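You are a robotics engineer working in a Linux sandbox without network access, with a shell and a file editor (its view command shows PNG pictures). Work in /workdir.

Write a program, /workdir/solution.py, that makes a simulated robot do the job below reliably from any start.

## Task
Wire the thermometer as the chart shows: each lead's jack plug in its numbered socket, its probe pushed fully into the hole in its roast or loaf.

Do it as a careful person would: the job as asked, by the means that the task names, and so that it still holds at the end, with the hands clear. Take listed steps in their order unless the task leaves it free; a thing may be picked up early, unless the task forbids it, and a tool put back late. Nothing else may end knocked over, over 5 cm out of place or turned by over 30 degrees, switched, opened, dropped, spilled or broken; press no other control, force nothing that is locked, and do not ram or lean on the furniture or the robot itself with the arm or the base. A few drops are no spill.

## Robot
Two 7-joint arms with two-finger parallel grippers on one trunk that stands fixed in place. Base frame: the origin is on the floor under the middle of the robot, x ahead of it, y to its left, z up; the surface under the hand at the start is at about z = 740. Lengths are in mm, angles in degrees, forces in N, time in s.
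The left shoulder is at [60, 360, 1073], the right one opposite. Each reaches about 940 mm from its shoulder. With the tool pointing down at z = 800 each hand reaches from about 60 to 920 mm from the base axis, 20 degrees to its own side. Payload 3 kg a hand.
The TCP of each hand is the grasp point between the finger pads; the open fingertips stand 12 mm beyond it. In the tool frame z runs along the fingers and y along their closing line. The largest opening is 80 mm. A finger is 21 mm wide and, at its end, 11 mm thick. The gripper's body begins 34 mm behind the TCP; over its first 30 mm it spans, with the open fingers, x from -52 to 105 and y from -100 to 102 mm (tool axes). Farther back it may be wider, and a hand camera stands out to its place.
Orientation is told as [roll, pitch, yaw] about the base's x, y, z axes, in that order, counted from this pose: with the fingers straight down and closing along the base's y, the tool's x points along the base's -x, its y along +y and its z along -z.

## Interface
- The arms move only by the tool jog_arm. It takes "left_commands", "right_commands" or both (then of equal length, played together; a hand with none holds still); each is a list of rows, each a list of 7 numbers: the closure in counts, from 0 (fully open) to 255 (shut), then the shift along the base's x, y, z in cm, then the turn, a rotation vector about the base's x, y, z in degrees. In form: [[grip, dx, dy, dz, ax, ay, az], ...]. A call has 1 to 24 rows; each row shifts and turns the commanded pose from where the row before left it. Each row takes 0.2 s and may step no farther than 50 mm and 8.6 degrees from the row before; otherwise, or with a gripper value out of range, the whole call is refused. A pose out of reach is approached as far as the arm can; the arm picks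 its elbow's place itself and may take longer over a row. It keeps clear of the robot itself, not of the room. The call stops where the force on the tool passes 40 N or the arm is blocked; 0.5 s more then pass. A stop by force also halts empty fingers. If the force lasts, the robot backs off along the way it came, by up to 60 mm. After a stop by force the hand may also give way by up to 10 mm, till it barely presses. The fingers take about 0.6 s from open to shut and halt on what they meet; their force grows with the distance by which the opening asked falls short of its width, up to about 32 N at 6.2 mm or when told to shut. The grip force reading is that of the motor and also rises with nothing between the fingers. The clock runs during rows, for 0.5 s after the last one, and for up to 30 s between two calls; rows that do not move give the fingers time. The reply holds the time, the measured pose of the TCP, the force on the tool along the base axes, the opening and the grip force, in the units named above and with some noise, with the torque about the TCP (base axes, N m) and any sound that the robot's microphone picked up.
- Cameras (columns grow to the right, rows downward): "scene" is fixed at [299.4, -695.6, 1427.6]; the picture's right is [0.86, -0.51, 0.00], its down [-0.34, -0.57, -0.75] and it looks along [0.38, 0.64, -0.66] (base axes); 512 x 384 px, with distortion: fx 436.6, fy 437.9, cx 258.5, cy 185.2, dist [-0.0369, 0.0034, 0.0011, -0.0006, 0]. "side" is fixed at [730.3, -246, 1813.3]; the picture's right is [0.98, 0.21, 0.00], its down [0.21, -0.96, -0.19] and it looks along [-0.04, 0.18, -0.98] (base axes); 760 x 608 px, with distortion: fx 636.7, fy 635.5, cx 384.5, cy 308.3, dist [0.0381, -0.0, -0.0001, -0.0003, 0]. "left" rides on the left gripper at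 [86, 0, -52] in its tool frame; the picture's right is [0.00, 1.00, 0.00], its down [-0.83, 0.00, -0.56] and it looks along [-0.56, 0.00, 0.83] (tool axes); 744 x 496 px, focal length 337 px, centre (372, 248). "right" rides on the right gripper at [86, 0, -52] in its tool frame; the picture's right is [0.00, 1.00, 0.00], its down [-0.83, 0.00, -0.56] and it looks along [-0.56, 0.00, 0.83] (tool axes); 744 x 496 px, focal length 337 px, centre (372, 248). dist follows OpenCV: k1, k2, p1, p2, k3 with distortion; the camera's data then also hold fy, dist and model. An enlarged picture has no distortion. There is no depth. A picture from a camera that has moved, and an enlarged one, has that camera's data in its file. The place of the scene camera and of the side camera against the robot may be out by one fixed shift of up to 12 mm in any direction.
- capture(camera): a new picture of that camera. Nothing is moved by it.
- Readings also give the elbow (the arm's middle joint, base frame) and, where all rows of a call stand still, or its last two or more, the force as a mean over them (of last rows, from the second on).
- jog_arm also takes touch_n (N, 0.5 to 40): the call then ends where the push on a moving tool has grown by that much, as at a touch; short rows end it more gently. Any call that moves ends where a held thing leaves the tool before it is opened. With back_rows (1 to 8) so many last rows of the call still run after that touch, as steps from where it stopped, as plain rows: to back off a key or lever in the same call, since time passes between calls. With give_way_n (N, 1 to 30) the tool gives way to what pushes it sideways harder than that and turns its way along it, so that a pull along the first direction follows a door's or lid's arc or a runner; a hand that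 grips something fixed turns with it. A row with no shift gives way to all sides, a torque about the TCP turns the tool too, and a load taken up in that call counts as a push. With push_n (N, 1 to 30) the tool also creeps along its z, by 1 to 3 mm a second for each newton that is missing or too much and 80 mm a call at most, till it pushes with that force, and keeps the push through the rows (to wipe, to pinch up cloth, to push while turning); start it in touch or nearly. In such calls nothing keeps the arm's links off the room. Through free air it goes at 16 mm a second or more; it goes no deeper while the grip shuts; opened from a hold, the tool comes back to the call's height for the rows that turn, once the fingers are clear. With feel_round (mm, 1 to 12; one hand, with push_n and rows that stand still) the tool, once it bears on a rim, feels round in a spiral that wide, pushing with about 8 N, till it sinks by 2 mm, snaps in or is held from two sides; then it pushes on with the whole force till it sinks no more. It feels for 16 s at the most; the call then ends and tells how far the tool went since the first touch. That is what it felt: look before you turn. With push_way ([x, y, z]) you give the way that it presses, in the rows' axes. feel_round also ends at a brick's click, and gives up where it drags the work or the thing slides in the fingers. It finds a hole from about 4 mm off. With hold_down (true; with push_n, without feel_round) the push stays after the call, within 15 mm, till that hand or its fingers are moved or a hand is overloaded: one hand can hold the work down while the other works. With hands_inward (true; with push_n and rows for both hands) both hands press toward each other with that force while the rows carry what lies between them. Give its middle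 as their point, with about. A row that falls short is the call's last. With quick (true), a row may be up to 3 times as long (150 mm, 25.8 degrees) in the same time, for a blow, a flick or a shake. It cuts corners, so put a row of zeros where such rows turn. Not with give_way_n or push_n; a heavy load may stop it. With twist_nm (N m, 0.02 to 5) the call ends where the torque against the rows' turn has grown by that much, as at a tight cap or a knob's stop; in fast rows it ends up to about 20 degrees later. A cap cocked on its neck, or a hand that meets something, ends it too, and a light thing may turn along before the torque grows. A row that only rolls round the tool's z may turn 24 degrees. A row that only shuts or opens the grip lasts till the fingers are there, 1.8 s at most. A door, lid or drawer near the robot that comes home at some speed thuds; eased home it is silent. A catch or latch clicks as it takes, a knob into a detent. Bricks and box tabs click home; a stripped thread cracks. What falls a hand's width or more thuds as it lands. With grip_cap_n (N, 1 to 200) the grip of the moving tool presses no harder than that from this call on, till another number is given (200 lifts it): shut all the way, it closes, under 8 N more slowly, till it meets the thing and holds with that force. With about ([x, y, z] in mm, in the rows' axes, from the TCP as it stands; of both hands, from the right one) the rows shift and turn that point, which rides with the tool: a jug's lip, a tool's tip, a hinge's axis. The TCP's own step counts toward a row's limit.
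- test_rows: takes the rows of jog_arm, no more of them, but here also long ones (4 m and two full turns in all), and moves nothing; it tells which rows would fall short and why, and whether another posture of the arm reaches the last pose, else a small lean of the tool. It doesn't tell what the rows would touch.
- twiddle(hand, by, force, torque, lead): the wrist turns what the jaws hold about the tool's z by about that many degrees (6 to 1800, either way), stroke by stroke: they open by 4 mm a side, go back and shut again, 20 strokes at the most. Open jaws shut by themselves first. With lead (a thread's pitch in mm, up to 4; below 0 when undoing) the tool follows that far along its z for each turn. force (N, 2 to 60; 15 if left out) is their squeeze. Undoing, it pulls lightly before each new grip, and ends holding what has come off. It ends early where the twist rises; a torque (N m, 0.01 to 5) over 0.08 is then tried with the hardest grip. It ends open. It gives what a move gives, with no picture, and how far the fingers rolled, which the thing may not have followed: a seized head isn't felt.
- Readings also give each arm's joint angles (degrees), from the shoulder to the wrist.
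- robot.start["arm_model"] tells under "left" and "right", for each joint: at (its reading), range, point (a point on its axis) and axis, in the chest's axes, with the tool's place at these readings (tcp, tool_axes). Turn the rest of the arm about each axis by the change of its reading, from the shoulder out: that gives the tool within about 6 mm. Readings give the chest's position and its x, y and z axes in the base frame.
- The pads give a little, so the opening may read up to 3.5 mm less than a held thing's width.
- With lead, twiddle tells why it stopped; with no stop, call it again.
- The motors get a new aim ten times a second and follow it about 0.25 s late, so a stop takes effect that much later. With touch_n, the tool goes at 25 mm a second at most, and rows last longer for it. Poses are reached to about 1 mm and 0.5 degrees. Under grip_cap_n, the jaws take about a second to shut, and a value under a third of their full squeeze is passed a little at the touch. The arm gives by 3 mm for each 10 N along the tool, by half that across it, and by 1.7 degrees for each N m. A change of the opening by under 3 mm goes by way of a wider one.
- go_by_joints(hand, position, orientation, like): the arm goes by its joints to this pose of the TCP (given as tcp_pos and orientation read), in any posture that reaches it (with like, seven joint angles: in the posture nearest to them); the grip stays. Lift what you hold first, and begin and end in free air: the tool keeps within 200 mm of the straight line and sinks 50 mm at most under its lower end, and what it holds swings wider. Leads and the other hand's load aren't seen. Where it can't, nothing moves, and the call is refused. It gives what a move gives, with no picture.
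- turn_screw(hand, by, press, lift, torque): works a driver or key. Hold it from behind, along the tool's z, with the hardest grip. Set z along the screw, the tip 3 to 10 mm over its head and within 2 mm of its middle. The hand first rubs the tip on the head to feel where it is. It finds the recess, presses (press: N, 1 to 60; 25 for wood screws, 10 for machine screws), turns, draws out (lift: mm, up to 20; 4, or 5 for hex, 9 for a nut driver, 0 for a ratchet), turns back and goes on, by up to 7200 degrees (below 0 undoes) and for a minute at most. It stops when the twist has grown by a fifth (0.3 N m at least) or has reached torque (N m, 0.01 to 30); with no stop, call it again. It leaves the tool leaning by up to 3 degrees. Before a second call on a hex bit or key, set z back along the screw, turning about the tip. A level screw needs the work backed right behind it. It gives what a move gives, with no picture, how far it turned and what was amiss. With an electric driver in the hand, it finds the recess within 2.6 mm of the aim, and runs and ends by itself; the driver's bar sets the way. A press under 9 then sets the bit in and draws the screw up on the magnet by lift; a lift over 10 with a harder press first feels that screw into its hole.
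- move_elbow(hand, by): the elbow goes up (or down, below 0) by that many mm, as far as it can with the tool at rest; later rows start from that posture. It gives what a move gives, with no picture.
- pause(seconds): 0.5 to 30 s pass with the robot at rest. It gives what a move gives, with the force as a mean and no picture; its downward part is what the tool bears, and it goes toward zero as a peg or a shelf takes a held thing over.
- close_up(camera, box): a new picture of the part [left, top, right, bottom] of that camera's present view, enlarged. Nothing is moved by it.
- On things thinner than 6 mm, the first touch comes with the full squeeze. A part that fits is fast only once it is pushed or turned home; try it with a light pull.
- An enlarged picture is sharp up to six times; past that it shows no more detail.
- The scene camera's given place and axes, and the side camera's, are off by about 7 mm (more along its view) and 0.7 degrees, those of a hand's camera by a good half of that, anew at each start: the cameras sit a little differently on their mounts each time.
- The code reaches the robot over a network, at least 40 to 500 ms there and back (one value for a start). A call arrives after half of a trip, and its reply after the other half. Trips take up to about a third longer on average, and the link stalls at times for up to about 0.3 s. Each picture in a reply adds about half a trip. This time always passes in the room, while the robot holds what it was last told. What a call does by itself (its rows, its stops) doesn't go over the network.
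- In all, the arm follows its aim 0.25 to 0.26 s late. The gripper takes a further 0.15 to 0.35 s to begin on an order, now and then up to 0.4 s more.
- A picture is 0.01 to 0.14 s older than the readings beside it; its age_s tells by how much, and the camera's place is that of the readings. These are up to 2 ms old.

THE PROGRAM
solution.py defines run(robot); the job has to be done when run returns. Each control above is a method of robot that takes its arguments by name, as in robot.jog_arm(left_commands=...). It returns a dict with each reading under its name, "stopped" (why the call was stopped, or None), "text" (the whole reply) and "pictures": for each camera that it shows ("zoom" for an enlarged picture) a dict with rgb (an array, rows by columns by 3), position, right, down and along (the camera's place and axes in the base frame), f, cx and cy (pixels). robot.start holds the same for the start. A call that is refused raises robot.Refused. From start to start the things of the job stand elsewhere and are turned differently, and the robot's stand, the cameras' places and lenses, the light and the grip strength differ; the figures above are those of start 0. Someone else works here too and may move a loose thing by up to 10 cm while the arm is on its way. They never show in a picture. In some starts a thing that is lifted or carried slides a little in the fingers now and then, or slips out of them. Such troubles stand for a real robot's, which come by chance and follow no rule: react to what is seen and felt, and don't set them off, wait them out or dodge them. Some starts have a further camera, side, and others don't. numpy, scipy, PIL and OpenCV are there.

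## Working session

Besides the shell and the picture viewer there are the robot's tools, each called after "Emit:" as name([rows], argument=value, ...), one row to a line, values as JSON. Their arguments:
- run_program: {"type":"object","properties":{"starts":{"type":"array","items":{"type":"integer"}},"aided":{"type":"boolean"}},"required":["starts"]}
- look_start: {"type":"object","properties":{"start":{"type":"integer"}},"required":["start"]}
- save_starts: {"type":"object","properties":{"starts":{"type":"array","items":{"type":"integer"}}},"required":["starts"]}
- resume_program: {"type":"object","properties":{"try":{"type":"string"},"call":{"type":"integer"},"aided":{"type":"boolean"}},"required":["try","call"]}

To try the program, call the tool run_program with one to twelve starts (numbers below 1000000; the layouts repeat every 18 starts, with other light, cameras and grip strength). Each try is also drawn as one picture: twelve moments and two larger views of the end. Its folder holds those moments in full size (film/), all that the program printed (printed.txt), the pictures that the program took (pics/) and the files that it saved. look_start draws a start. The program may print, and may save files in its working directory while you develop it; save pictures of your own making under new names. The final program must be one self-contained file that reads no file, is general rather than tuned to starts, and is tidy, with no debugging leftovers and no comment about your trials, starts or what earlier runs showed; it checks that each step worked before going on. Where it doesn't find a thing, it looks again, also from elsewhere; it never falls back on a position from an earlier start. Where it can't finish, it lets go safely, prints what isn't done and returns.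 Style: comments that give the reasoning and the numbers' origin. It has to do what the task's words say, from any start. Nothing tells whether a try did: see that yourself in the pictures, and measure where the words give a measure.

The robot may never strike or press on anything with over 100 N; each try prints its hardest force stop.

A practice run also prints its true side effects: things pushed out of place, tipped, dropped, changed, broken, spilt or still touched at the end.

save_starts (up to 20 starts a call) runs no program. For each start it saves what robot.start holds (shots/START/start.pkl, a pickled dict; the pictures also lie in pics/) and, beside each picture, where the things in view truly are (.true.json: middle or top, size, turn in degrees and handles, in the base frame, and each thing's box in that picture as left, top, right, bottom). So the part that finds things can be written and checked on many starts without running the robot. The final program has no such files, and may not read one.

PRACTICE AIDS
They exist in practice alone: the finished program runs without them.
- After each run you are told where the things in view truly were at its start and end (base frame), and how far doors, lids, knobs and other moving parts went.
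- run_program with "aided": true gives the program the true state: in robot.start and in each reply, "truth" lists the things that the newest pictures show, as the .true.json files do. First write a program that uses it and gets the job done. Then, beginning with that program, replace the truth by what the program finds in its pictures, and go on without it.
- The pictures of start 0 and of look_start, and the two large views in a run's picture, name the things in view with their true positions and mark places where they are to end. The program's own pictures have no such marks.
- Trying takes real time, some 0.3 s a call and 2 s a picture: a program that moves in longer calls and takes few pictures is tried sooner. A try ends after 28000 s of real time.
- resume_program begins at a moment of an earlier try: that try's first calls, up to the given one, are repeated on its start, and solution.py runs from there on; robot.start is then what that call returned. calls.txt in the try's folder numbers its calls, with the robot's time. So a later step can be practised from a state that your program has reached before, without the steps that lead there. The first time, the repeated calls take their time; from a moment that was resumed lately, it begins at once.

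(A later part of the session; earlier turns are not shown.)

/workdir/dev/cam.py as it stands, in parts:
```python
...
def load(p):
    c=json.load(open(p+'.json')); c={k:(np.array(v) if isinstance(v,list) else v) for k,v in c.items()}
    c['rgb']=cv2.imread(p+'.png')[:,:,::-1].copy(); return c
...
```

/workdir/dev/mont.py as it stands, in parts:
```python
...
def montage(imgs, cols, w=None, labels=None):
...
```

View /workdir/view/a.png

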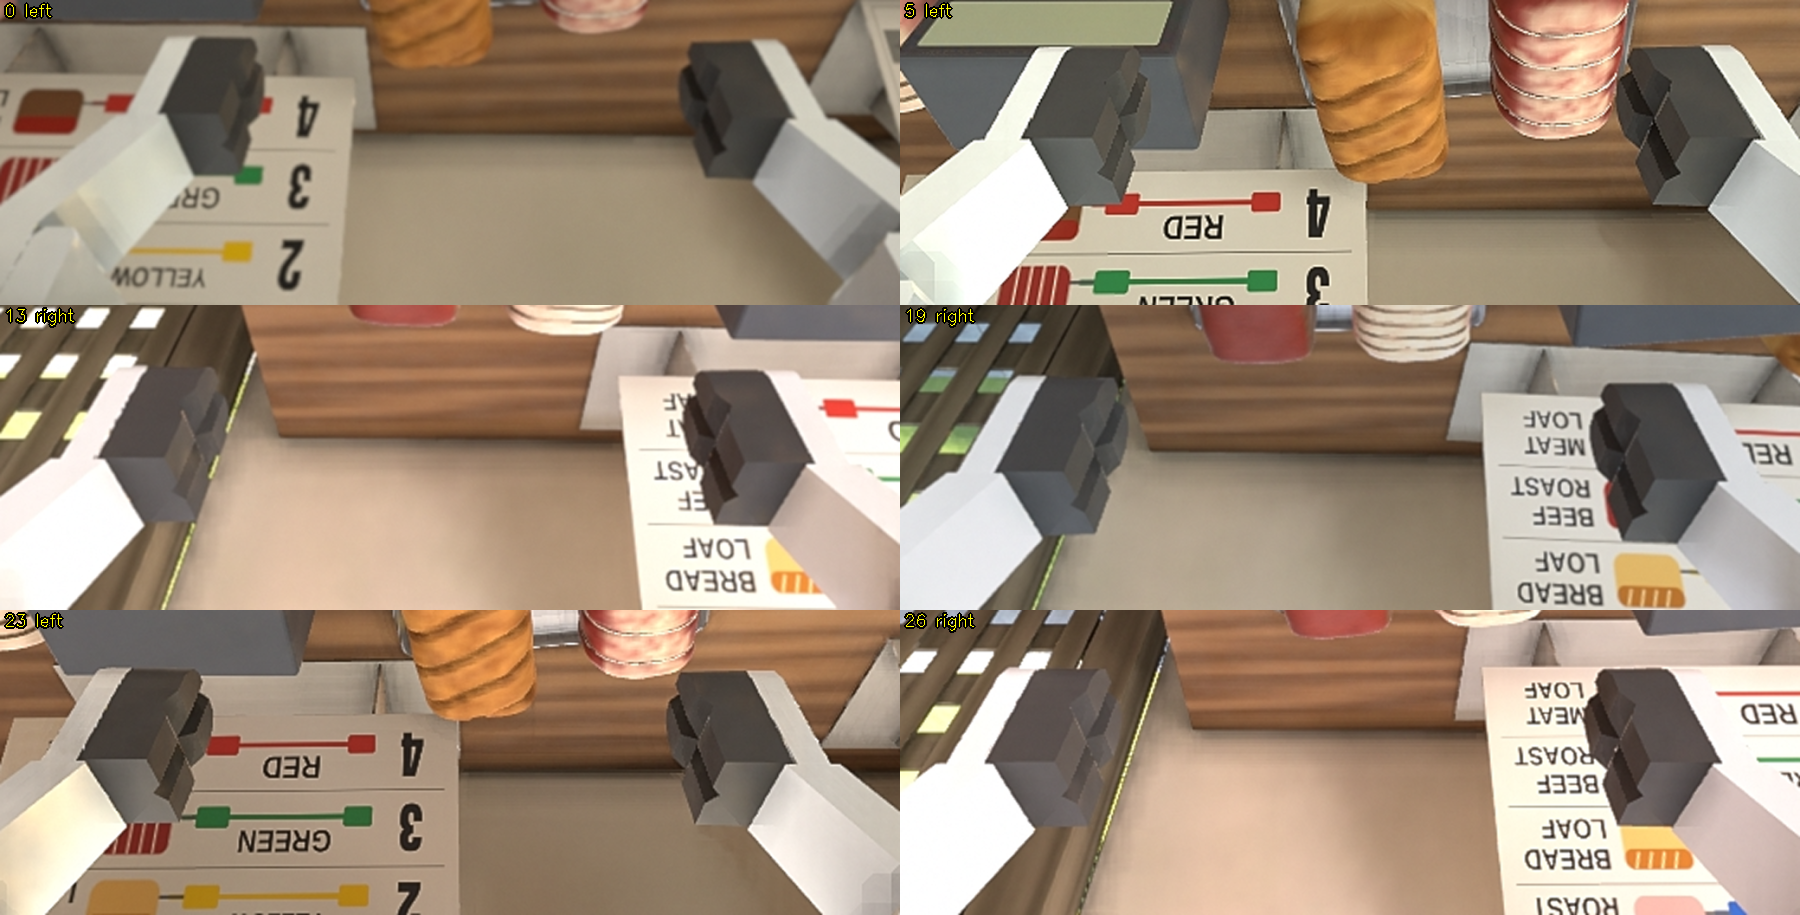

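View /workdir/view/b.png

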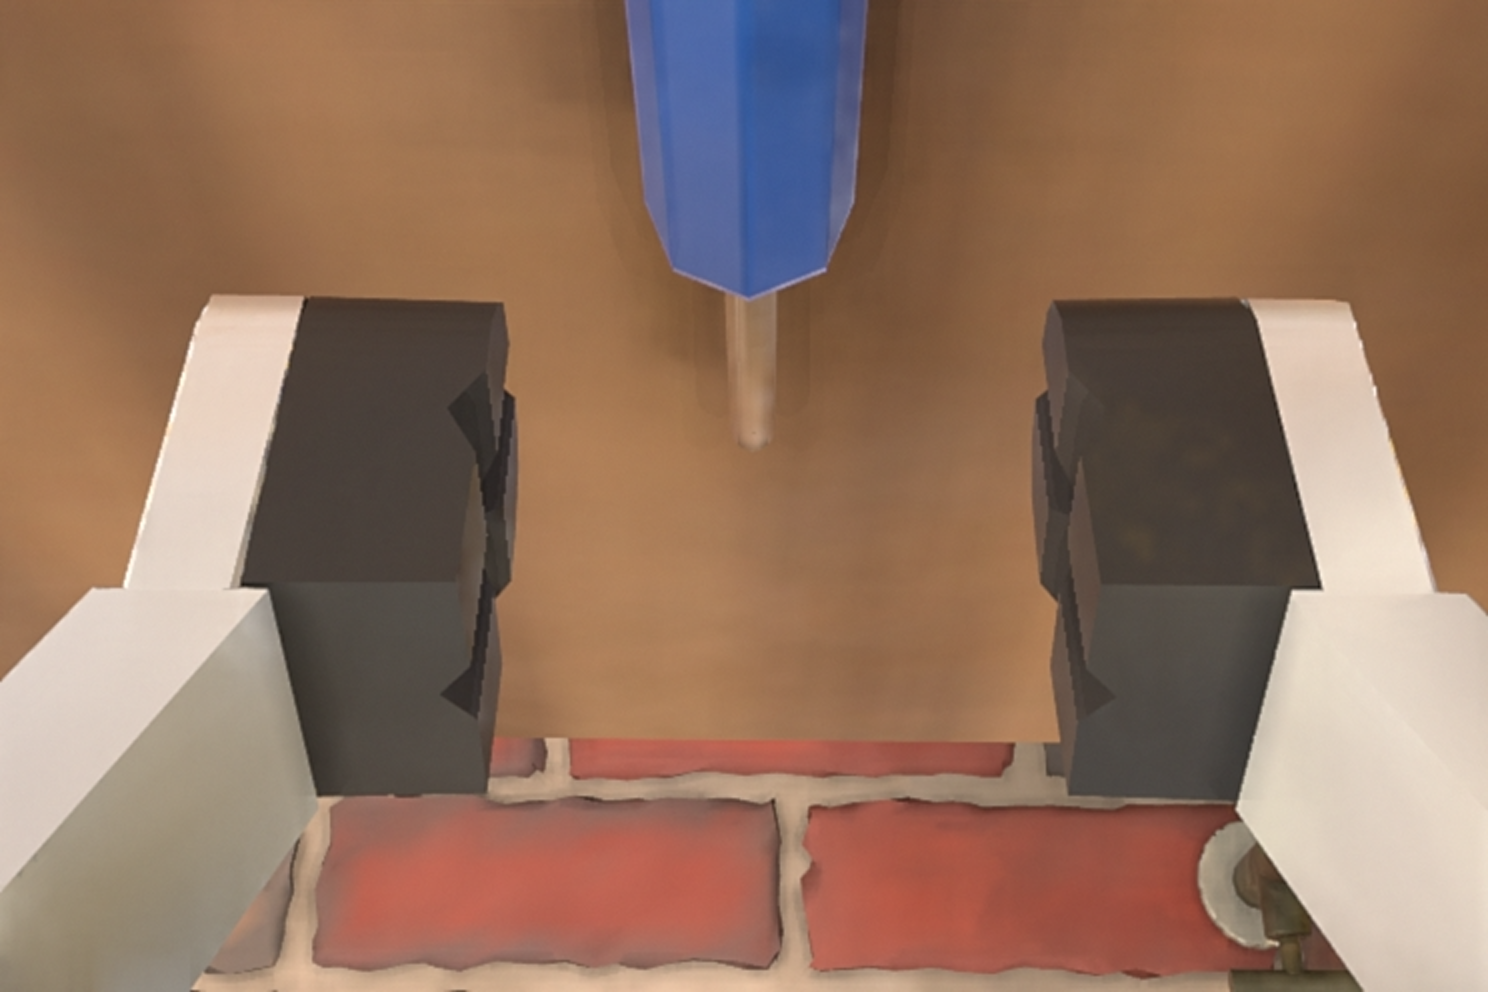

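```bash
cd /workdir && ls . dev runs && cat dev/lib0.py && cat dev/cam.py dev/truth.py dev/showlog.py dev/mont.py
```

```text
.:
dev
pics
runs
shots
solution.py
start0
view

dev:
ba.py
cam.py
e1.py
e10.py
e11.py
e12.py
e13.py
e14.py
e15.py
e16.py
e17.py
e2.py
e3.py
e4.py
e5.py
e6.py
e7.py
e8.py
e9.py
lib0.py
mont.py
ortho0.py
showlog.py
tri.py
truth.py
wander.py

runs:
002_start0
003_start0
004_start0
005_start0
006_start0
007_start3
008_start3
009_start3
010_start3
011_start3
012_start3
014_start3
015_start3
016_start3
017_start3
018_start3
019_start3
020_start0
020_start11
020_start13
020_start2
020_start5
020_start6
import numpy as np, cv2, pickle, time
from scipy.spatial.transform import Rotation as Rot
np.set_printoptions(precision=1,suppress=True,linewidth=170)
R0=np.diag([-1.,1.,-1.])
def rpy2R(o): return Rot.from_euler('xyz',o,degrees=True).as_matrix()@R0
def R2rpy(R): return Rot.from_matrix(R@R0).as_euler('xyz',degrees=True)
class Bot:
    def __init__(s,robot):
        s.r=robot; s.last=robot.start; s.n=0; s.log=[]
        s.grip={h:(255 if s.last[h+'_finger_force']>5 else int(round(255*(1-s.last[h+'_gripper_width']/80)))) for h in ('left','right')}
        s.cmd={h:s.pose(h) for h in ('left','right')}
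    def pose(s,h): return np.array(s.last[h+'_tcp_pos'],float), rpy2R(s.last[h+'_orientation'])
    def call(s,name,**k):
        r=getattr(s.r,name)(**k)
        if 'left_tcp_pos' in r: s.last=r
        s.n+=1
        return r
    def T(s): return {t['name']:t for t in s.last['truth']}
    def show(s,h,t=''):
        r=s.last
        print(s.n,t,h,r[h+'_tcp_pos'],r[h+'_orientation'],'F',r[h+'_wrist_force'],'w',r[h+'_gripper_width'],r[h+'_finger_force'],(r['stopped'] or '')[:70],{k:v for k,v in r.items() if not k.startswith(('left_','right_','chest','stopped','left joints','right joints')) and k not in ('text','truth','pictures','stopped','time')} or '')
    def jog(s,h,rows,**k):
        return s.call('jog_arm',**{h+'_commands':[[float(x) for x in r] for r in rows]},**k)
    def move(s,h,p,R=None,step=40,ang=7,settle=0,**k):
        p0,Ra=s.cmd[h]
        if R is None: R=Ra
        d=np.array(p,float)-p0; rv=np.degrees(Rot.from_matrix(R@Ra.T).as_rotvec())
        n=int(max(1,np.ceil(np.linalg.norm(d)/step),np.ceil(np.linalg.norm(rv)/ang)))
        rows=[[s.grip[h],*(d/n/10),*(rv/n)]]*n+[[s.grip[h],0,0,0,0,0,0]]*settle
        for i in range(0,len(rows),24):
            r=s.jog(h,rows[i:i+24],**k)
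            if r['stopped']: break
        s.cmd[h]=(np.array(p,float),R)
        if r['stopped'] or 'push_n' in k or 'out of reach' in r['text']: s.cmd[h]=s.pose(h)
        s.show(h,'move %s'%np.array(p,float))
        return r
    def rel(s,h,d,**k): return s.move(h,s.cmd[h][0]+d,**k)
    def setgrip(s,h,g,**k):
        s.grip[h]=g
        r=s.jog(h,[[g,0,0,0,0,0,0]]*2,**k)
        s.show(h,'grip')
        return r
    def snap(s,h,tag='',box=None):
        r=s.call('capture',camera=h) if box is None else s.call('close_up',camera=h,box=box)
        p=list(r['pictures'].values())[0]
        hh=h if h in s.cmd else 'left'
        s.log.append(dict(tag=tag,h=h,pic=p,pose=s.pose(hh),w=s.last[hh+'_gripper_width'],box=box,truth=r.get('truth')))
        return p
    def end(s,c,kind):
        T=s.T(); t=T[c+' '+kind]; cen=np.array(t['centre']); co=np.array(T[c+' probe lead']['corners'])
        e=co[np.argmin(np.linalg.norm(co-cen,axis=1))]; d=cen-e; 
        return cen,np.degrees(np.arctan2(d[1],d[0]))
def save(name,obj): pickle.dump(obj,open(name+'.pkl','wb'))
def brief(b,*names):
    T=b.T(); print('   ',[(n.split()[-1],T[n]['centre'],T[n]['yaw'],T[n]['tilt']) for n in names if n in T])
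import cv2, numpy as np, json
def load(p):
    c=json.load(open(p+'.json')); c={k:(np.array(v) if isinstance(v,list) else v) for k,v in c.items()}
    c['rgb']=cv2.imread(p+'.png')[:,:,::-1].copy(); return c
def ray(c,u,v):
    d=c['along']+c['right']*(u-c['cx'])/c['f']+c['down']*(v-c['cy'])/c['f']; return d/np.linalg.norm(d)
def hit(c,u,v,n,d):
    r=ray(c,u,v); n=np.array(n,float); return c['position']+r*(d-n@c['position'])/(n@r)
def proj(c,p):
    d=np.array(p)-c['position']; z=d@c['along']
    return np.stack([c['cx']+c['f']*(d@c['right'])/z, c['cy']+c['f']*(d@c['down'])/z],-1)
import json,glob,pickle,numpy as np
def truth(i):
    d={}
    for f in glob.glob(f'/workdir/shots/{i}/pics/*.true.json'):
        for t in json.load(open(f))['things']: d[t['name']]=t
    return d
if __name__=='__main__':
  for i in range(18):
    d=truth(i); s=pickle.load(open(f'shots/{i}/start.pkl','rb'))
    print(i,s['left_tcp_pos'],s['left_orientation'],s['right_tcp_pos'],s['right_orientation'],s['chest position'])
    print('   ',' | '.join(f"{n.split()[0][:4]} {t['centre']} {t['yaw']}".replace('.0','') for n,t in d.items() if 'probe' not in n and 'plug' not in n))
    for c in 'blue yellow green red'.split():
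        print('     ',c,' '.join(f"{k} {d[c+' '+k]['centre']} {d[c+' '+k]['yaw']} {d[c+' '+k]['tilt']}".replace('.0','') for k in ('jack plug','probe') if c+' '+k in d))
import pickle,sys,cv2,glob
sys.path.insert(0,'/workdir/dev')
from mont import montage
f=sorted(glob.glob('/workdir/runs/*/log.pkl'))[-1] if len(sys.argv)<2 or sys.argv[1]=='-' else sys.argv[1]
L=pickle.load(open(f,'rb'))
idx=eval(sys.argv[2]) if len(sys.argv)>2 else range(len(L))
cols=int(sys.argv[3]) if len(sys.argv)>3 else 4
cv2.imwrite('/workdir/view/a.png',montage([L[i]['pic']['rgb'][:,:,::-1] for i in idx],cols,min(744,1800//cols),['%d %s'%(i,L[i]['tag']) for i in idx]))
import cv2, numpy as np, sys
def montage(imgs, cols, w=None, labels=None):
    out=[]
    w = w or imgs[0].shape[1]
    h = max(int(round(i.shape[0]*w/i.shape[1])) for i in imgs)
    for k,i in enumerate(imgs):
        j=cv2.resize(i,(w,int(round(i.shape[0]*w/i.shape[1]))),interpolation=cv2.INTER_AREA if w<i.shape[1] else cv2.INTER_CUBIC)
        t=np.zeros((h,w,3),np.uint8); t[:j.shape[0]]=j
        if labels is not None:
            cv2.putText(t,str(labels[k]),(4,16),0,0.55,(0,0,0),3); cv2.putText(t,str(labels[k]),(4,16),0,0.55,(0,255,255),1)
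        out.append(t)
    while len(out)%cols: out.append(np.zeros_like(out[0]))
    return np.vstack([np.hstack(out[r:r+cols]) for r in range(0,len(out),cols)])
if __name__=='__main__':
    o,cols,w=sys.argv[1],int(sys.argv[2]),int(sys.argv[3])
    fs=sys.argv[4:]
    cv2.imwrite(o,montage([cv2.imread(f) for f in fs],cols,w,['/'.join(f.split('/')[-3::2])[-28:] for f in fs]))
```

```bash
cd /workdir && cat dev/e17.py && cat dev/ba.py && cat dev/tri.py && cat dev/ortho0.py
```

```text
CASES={(661,238):('blue','jack plug'),(618,196):('red','jack plug'),(602,210):('red','jack plug'),(569,-219):('yellow','jack plug'),(624,-189):('yellow','jack plug'),(633,-213):('blue','probe'),(540,134):('red','jack plug'),(635,296):('blue','jack plug')}
def run(robot):
    b=Bot(robot); Z=[250,300,494,463]
    b.move('left',[480,380,1050],rpy2R([0,0,0])); b.move('right',[480,-380,1050],rpy2R([0,0,0]))
    b.last=dict(b.last,truth=b.call('capture',camera='scene')['truth']+b.call('capture',camera='left')['truth']+b.call('capture',camera='right')['truth'])
    for (x,y),(col,kind) in CASES.items():
        c,yaw=b.end(col,kind)
        if abs(c[0]-x)+abs(c[1]-y)<3: break
    h='left' if c[1]>0 else 'right'; TH=22 if kind!='probe' else 15; n=col+' '+kind
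    def inhand():
        t=b.T()[n]; p,R=b.pose(h); f=R@[-np.cos(np.radians(TH)),0,np.sin(np.radians(TH))]; d=np.array(t['centre'])-p
        print('   INHAND fwd %.1f lat %.1f up %.1f tilt %d'%(d@f,d@R[:,1],d[2],t['tilt']))
    u=np.array([np.cos(np.radians(yaw)),np.sin(np.radians(yaw)),0])
    R=rpy2R([0,-TH,yaw])
    tcp=c-u*(13 if kind!='probe' else 30); tcp[2]=755
    b.grip[h]=int(255*(1-(18 if kind!='probe' else 20)/80))
    b.move(h,tcp+[0,0,100],R)
    b.move(h,tcp+[0,0,16],R,step=15,settle=2); b.rel(h,np.r_[(tcp-b.pose(h)[0])[:2],0],settle=2); b.snap(h,'above',Z)
    b.rel(h,[0,0,-22],touch_n=3,step=1.5); b.snap(h,'down',Z)
    b.setgrip(h,255); b.snap(h,'grip',Z); inhand()
    b.rel(h,[0,0,50],step=10); b.snap(h,'lift',Z); inhand()
    b.move(h,[690,30 if kind!='probe' else -150,810],rpy2R([0,-TH,0]),step=20); b.snap(h,'carry',Z); inhand()
    b.call('pause',seconds=15); b.snap(h,'wait',Z); inhand()
    save('log',b.log)
import pickle,sys,cv2,numpy as np
sys.path.insert(0,'dev')
from cam import *
from scipy.spatial.transform import Rotation as Rot
from scipy.optimize import least_squares
np.set_printoptions(precision=2,suppress=True,linewidth=150)
L=pickle.load(open(sys.argv[1],'rb'))
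def rings(rgb):
    g=cv2.cvtColor(rgb,cv2.COLOR_RGB2GRAY)
    out=[]
    m=(g>120).astype(np.uint8)
    cs,hi=cv2.findContours(m,cv2.RETR_CCOMP,cv2.CHAIN_APPROX_NONE)
    for c,h in zip(cs,hi[0]):
        if h[3]<0 and h[2]>=0 and 20<len(c)<200:
            (x,y),(a,b),t=cv2.fitEllipse(c)
            if abs(cv2.contourArea(c)/(np.pi*a*b/4)-1)<0.02:
                mm=np.zeros_like(m); cv2.ellipse(mm,((x,y),(a+5,b+5),t),1,-1)
                mi=np.zeros_like(m); cv2.ellipse(mi,((x,y),(a*.7,b*.7),t),1,-1)
                hi_=np.percentile(g[mm>0],80); lo=np.percentile(g[mm>0],10)
                w=np.clip((g-lo)/(hi_-lo),0,1); w=np.clip((w-.3)/.4,0,1); w[mi>0]=1; w*=mm
                M=cv2.moments(w); out.append((M['m10']/M['m00'],M['m01']/M['m00'],a,b))
    return np.array(out)
for h in ('left','right'):
    X0=np.array([[763,-40+y,785] for y in (54,18,-18,-54)],float)
    obs=[]
    for l in L:
        if l['h']!=h or l['tag']!='ba': continue
        c=l['pic']; r=rings(c['rgb']); p,R=l['pose']
        C=np.stack([c['right'],c['down'],c['along']],1)
        C0=np.array([[0,1,0],[-.8274,0,-.5616],[-.5616,0,.8274]]).T; k=float(sys.argv[2])
        c['position']=c['position']*(1-k)+k*(p+R@[86,0,-52]); C=Rot.from_matrix(C*(1-k)+k*R@C0).as_matrix()
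        for i,u in enumerate(proj(c,X0)):
            d=np.linalg.norm(r[:,:2]-u,axis=1)
            if d.min()<18: obs.append((c,C,i,r[d.argmin(),:2],R))
    def res(x):
        X=x[6:18].reshape(4,3); o=[]
        for c,C,i,u,R in obs:
            Cc=C@Rot.from_rotvec(x[3:6]/57.3).as_matrix(); pc=c['position']+R@x[:3]
            d=Cc.T@(X[i]-pc); o+=list(np.array([c['cx'],c['cy']])-.5+c['f']*x[18]*d[:2]/d[2]-u)
        return np.r_[o,(x[18]-1)*W]
    for W in (1e5,):
        s=least_squares(res,np.r_[np.zeros(6),X0.ravel(),1],loss='soft_l1',f_scale=.5)
        print(h,len(obs),'rms',np.sqrt(np.mean(s.fun**2)).round(3),s.x[:6],s.x[18].round(4)); print(s.x[6:18].reshape(4,3).ravel())
        print('  sd',np.sqrt(np.diag(np.linalg.inv(s.jac.T@s.jac))*np.mean(s.fun**2))[:9])
import pickle,sys,cv2,numpy as np
sys.path.insert(0,'dev')
from cam import *
np.set_printoptions(precision=2,suppress=True,linewidth=150)
L=pickle.load(open('runs/010_start3/log.pkl','rb'))
from collections import defaultdict
obs=defaultdict(list)
for l in L:
    if not l['tag'].endswith(' z'): continue
    c=l['pic']; g=c['rgb'].max(2).astype(np.float32)
    g=cv2.GaussianBlur(g,(0,0),1.5)
    best=None
    for s in (8,11,15,20):
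        r=cv2.GaussianBlur(g,(0,0),s*1.6)-cv2.GaussianBlur(g,(0,0),s*.7)
        r[:80]=0;r[-120:]=0;r[:,:200]=0;r[:,-200:]=0
        y,x=np.unravel_index(r.argmax(),r.shape)
        if best is None or r.max()>best[0]: best=(r.max(),x,y,s)
    _,x,y,s=best
    lo=g[y,x]; hi=np.median(g[y-45:y+45,x-45:x+45])
    m=(g<(lo+hi)/2).astype(np.uint8); n,lab=cv2.connectedComponents(m); mm=(lab==lab[y,x]).astype(np.uint8)
    cs,_=cv2.findContours(mm,cv2.RETR_EXTERNAL,cv2.CHAIN_APPROX_NONE); (x,y),(a,b),t=cv2.fitEllipse(cs[0])
    obs[l['tag']].append((c,x+.5,y+.5,a,b))
for k,o in obs.items():
    A=np.zeros((3,3));B=np.zeros(3)
    for c,x,y,a,b in o:
        d=ray(c,x,y); M=np.eye(3)-np.outer(d,d); A+=M;B+=M@c['position']
    X=np.linalg.solve(A,B); print(k,X,[ (np.round(max(a,b)*((X-c['position'])@c['along'])/c['f'],2), np.round(np.linalg.norm(np.cross(X-c['position'],ray(c,x,y))),2)) for c,x,y,a,b in o])
import sys,pickle,cv2,numpy as np
sys.path.insert(0,'dev')
from cam import *
from mont import montage
out=[]
for i in range(18):
    X,Y=np.meshgrid(np.arange(800,490,-1.),np.arange(560,-560,-1.),indexing='ij')
    P=np.stack([X,Y,X*0+744],-1)
    best=np.full(X.shape,1e9); img=np.zeros(X.shape+(3,),np.uint8)
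    for j in (i,i+18):
      s=pickle.load(open(f'shots/{j}/start.pkl','rb'))
      for h in ('left','right'):
        c=s['pictures'][h]; c={k:np.array(v) for k,v in c.items()}
        uv=proj(c,P).astype(np.float32); w=cv2.remap(c['rgb'],uv[...,0],uv[...,1],cv2.INTER_LINEAR)
        d=np.abs(Y-c['position'][1])+(j>17)*1000; d[(uv[...,0]<0)|(uv[...,0]>743)|(uv[...,1]<0)|(uv[...,1]>495)]=2e9
        m=d<best; img[m]=w[m]; best[m]=d[m]
    out.append(img[:,:,::-1])
cv2.imwrite('view/a.png',montage(out,2,900,list(range(18))))
```

View /workdir/start0/pics/000_left.png

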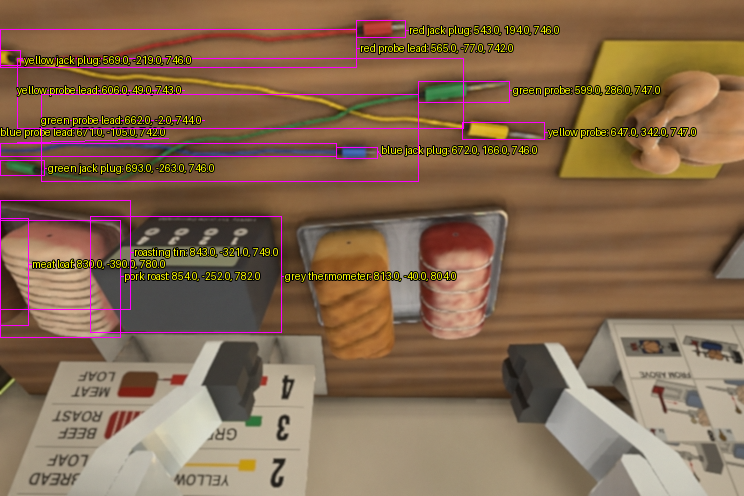

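View /workdir/start0/pics/000_scene.png

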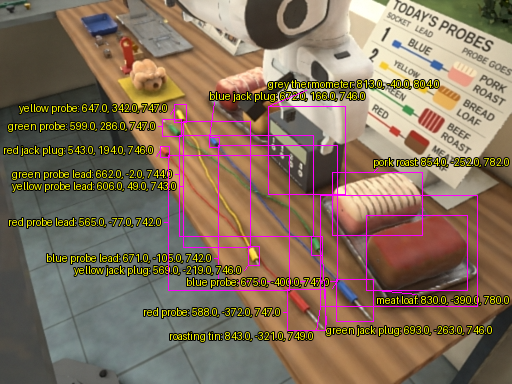

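```bash
cd /workdir && python3 dev/showlog.py runs/003_start0/log.pkl "[10,11,12,13,14,15,16,17]" 3 && python3 -c "
import pickle
L=pickle.load(open('runs/003_start0/log.pkl','rb'))
for i,l in enumerate(L): print(i,l['tag'],l['h'],l['w'],l['box'],l['pose'][0])
"; cat runs/003_start0/printed.txt | head -5
```

```text
0 ba left 80.0 None [680.1 -40.4 828.7]
1 ba left 80.0 None [659.7 -41.7 881.1]
2 ba left 80.0 None [702.1 -38.5 838.4]
3 ba left 80.0 None [659.5  27.6 849.6]
4 ba left 80.0 None [ 660.3 -106.8  850.3]
5 ba left 80.0 None [660.5 -42.2 879.8]
6 ba left 80.0 None [657.9 -39.  878.9]
7 ba left 80.0 None [600.2 -38.9 901.8]
8 ba left 80.0 None [678.4 -81.1 839.7]
9 ba left 80.0 None [6.814e+02 2.000e-01 8.411e+02]
10 f left 80.0 None [561.5 328.9 796.9]
11 f left 80.0 [180, 300, 564, 496] [561.5 328.9 796.9]
12 f left 40.1 None [558.8 328.7 796.7]
13 f left 40.1 [250, 320, 494, 483] [558.8 328.7 796.7]
14 f left 13.2 None [559.1 329.  796.8]
15 f left 13.2 [250, 320, 494, 483] [559.1 329.  796.8]
16 f left 0.0 None [559.1 329.  796.8]
17 f left 0.0 [250, 320, 494, 483] [559.1 329.  796.8]
18 ba right 79.9 None [680.7 -39.8 829.8]
19 ba right 79.9 None [661.1 -41.1 880.1]
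20 ba right 79.9 None [700.1 -38.8 839.4]
21 ba right 79.9 None [660.3  29.9 849.9]
22 ba right 79.9 None [ 659.2 -111.1  849.1]
23 ba right 79.9 None [659.8 -41.3 880.9]
24 ba right 79.9 None [660.9 -37.  878.7]
25 ba right 79.9 None [600.6 -41.4 901.3]
26 ba right 79.9 None [679.8 -79.4 839.3]
27 ba right 79.9 None [680.4   1.3 840.9]
28 f right 79.9 None [ 559.9 -329.6  800.7]
29 f right 79.9 [180, 300, 564, 496] [ 559.9 -329.6  800.7]
30 f right 40.0 None [ 560.3 -329.9  800.6]
31 f right 40.0 [250, 320, 494, 483] [ 560.3 -329.9  800.6]
32 f right 13.0 None [ 560.3 -329.9  800.6]
33 f right 13.0 [250, 320, 494, 483] [ 560.3 -329.9  800.6]
34 f right 0.0 None [ 560.3 -329.9  800.6]
35 f right 0.0 [250, 320, 494, 483] [ 560.3 -329.9  800.6]
move right [ 500 -450 1000] err [-0.1 -1.3  3. ] [0.2 0.  0. ] F [-0.4, -0.3, 0.2] stop None t 2.0 pics [] dt 1.1
move left [650. -40. 900.] err [-0.6 -2.7 -0.7] [0.1 0.1 0.4] F [-0.7, -0.9, 0.7] stop None t 4.2 pics [] dt 1.5
move left [680. -40. 810.] err [-0.3 -0.4  0.5] [-0.2  0.  -0.3] F [-0.4, -0.6, 0.3] stop None t 5.6 pics [] dt 1.0
pause [679.5, -40.3, 810.4] [-0.2, -20.1, -0.2] [0.2, 0.6, 0.7] 6.6
pause [679.5, -40.3, 810.4] [-0.2, -20.1, -0.2] [-0.2, -0.5, -0.1] 7.7
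```

View /workdir/view/a.png

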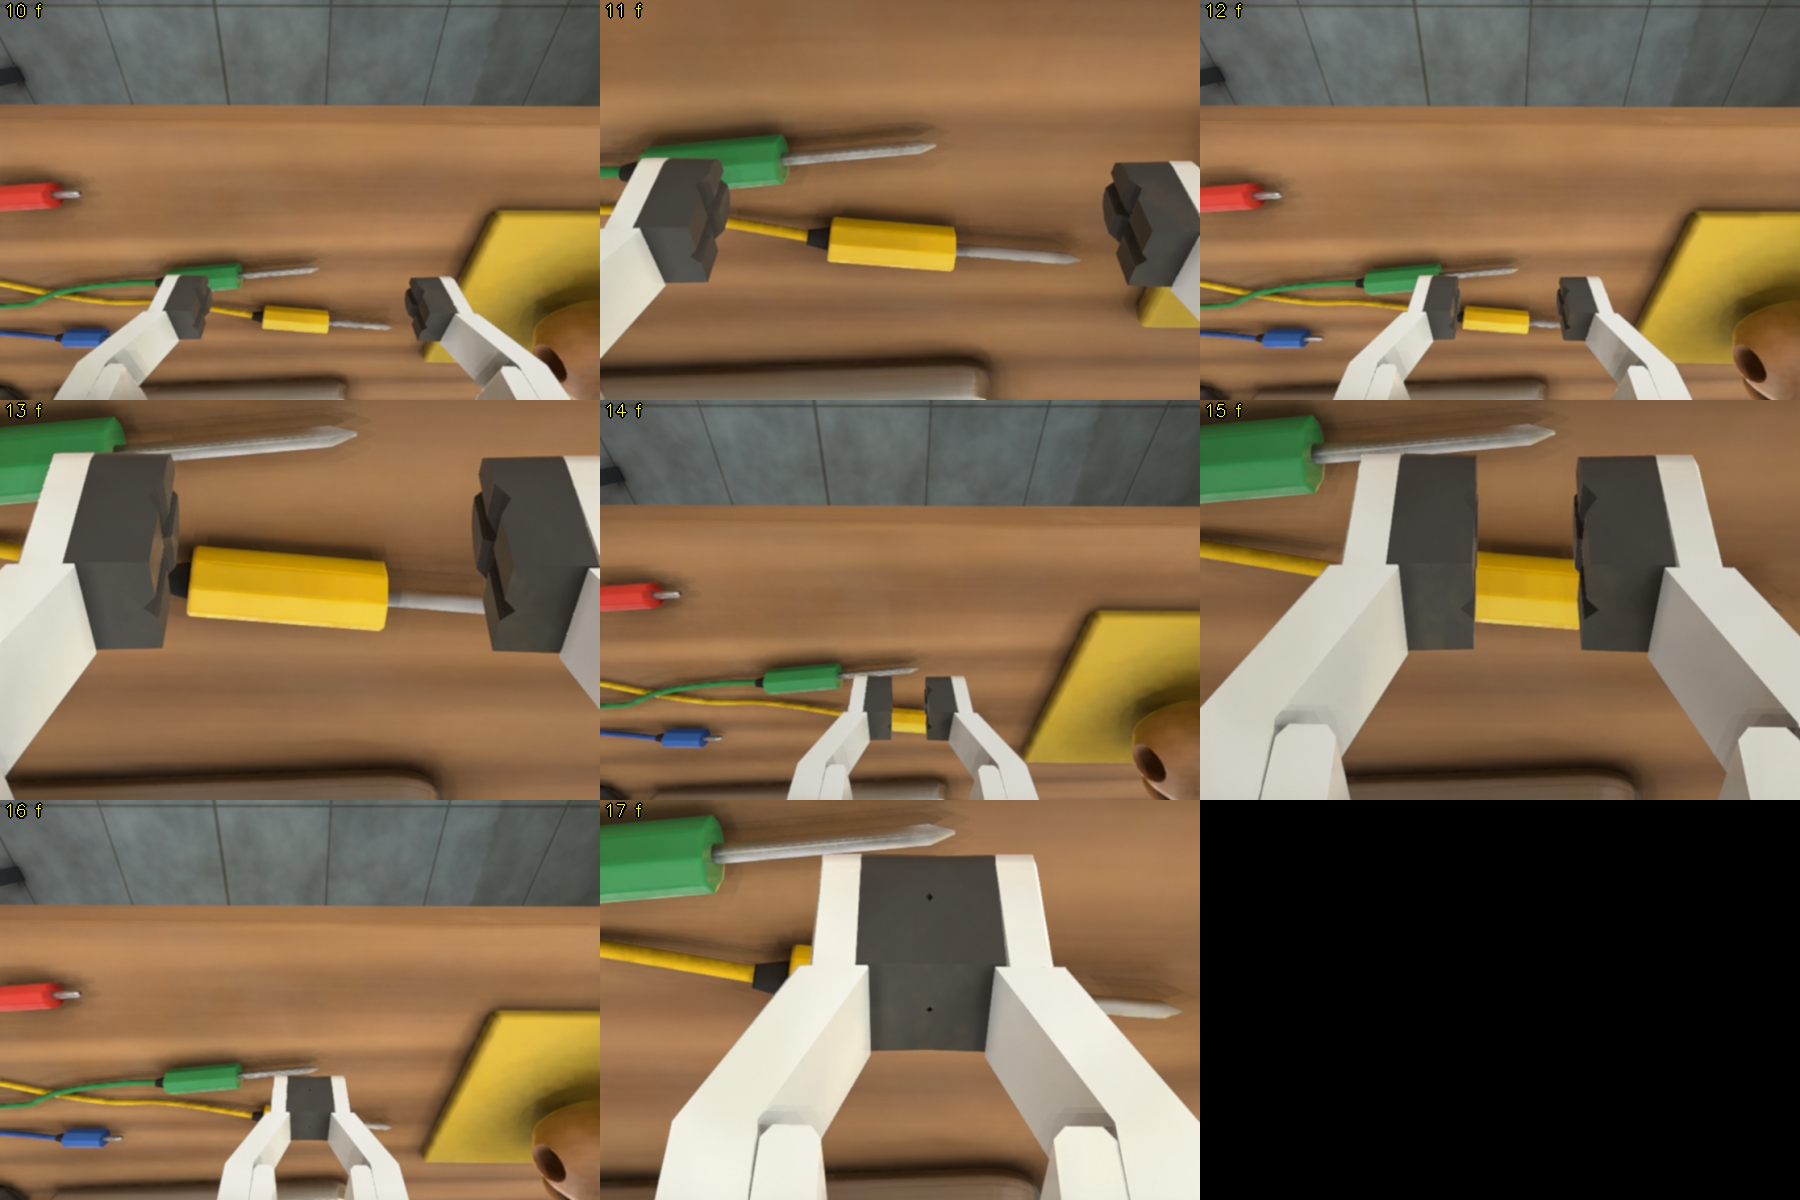

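```bash
cd /workdir && cat > /tmp/v.py <<'E'
import pickle,sys,cv2
sys.path.insert(0,'dev')
from mont import montage
ims=[];lab=[]
for s in (13,5,11,6):
    L=pickle.load(open(f'runs/020_start{s}/log.pkl','rb'))
    for i in (0,2,4):
        ims.append(L[i]['pic']['rgb'][:,:,::-1]); lab.append(f"{s} {L[i]['tag']}")
cv2.imwrite('view/a.png',montage(ims,3,600,lab))
E
python3 /tmp/v.py
```

```text
(no output)
```

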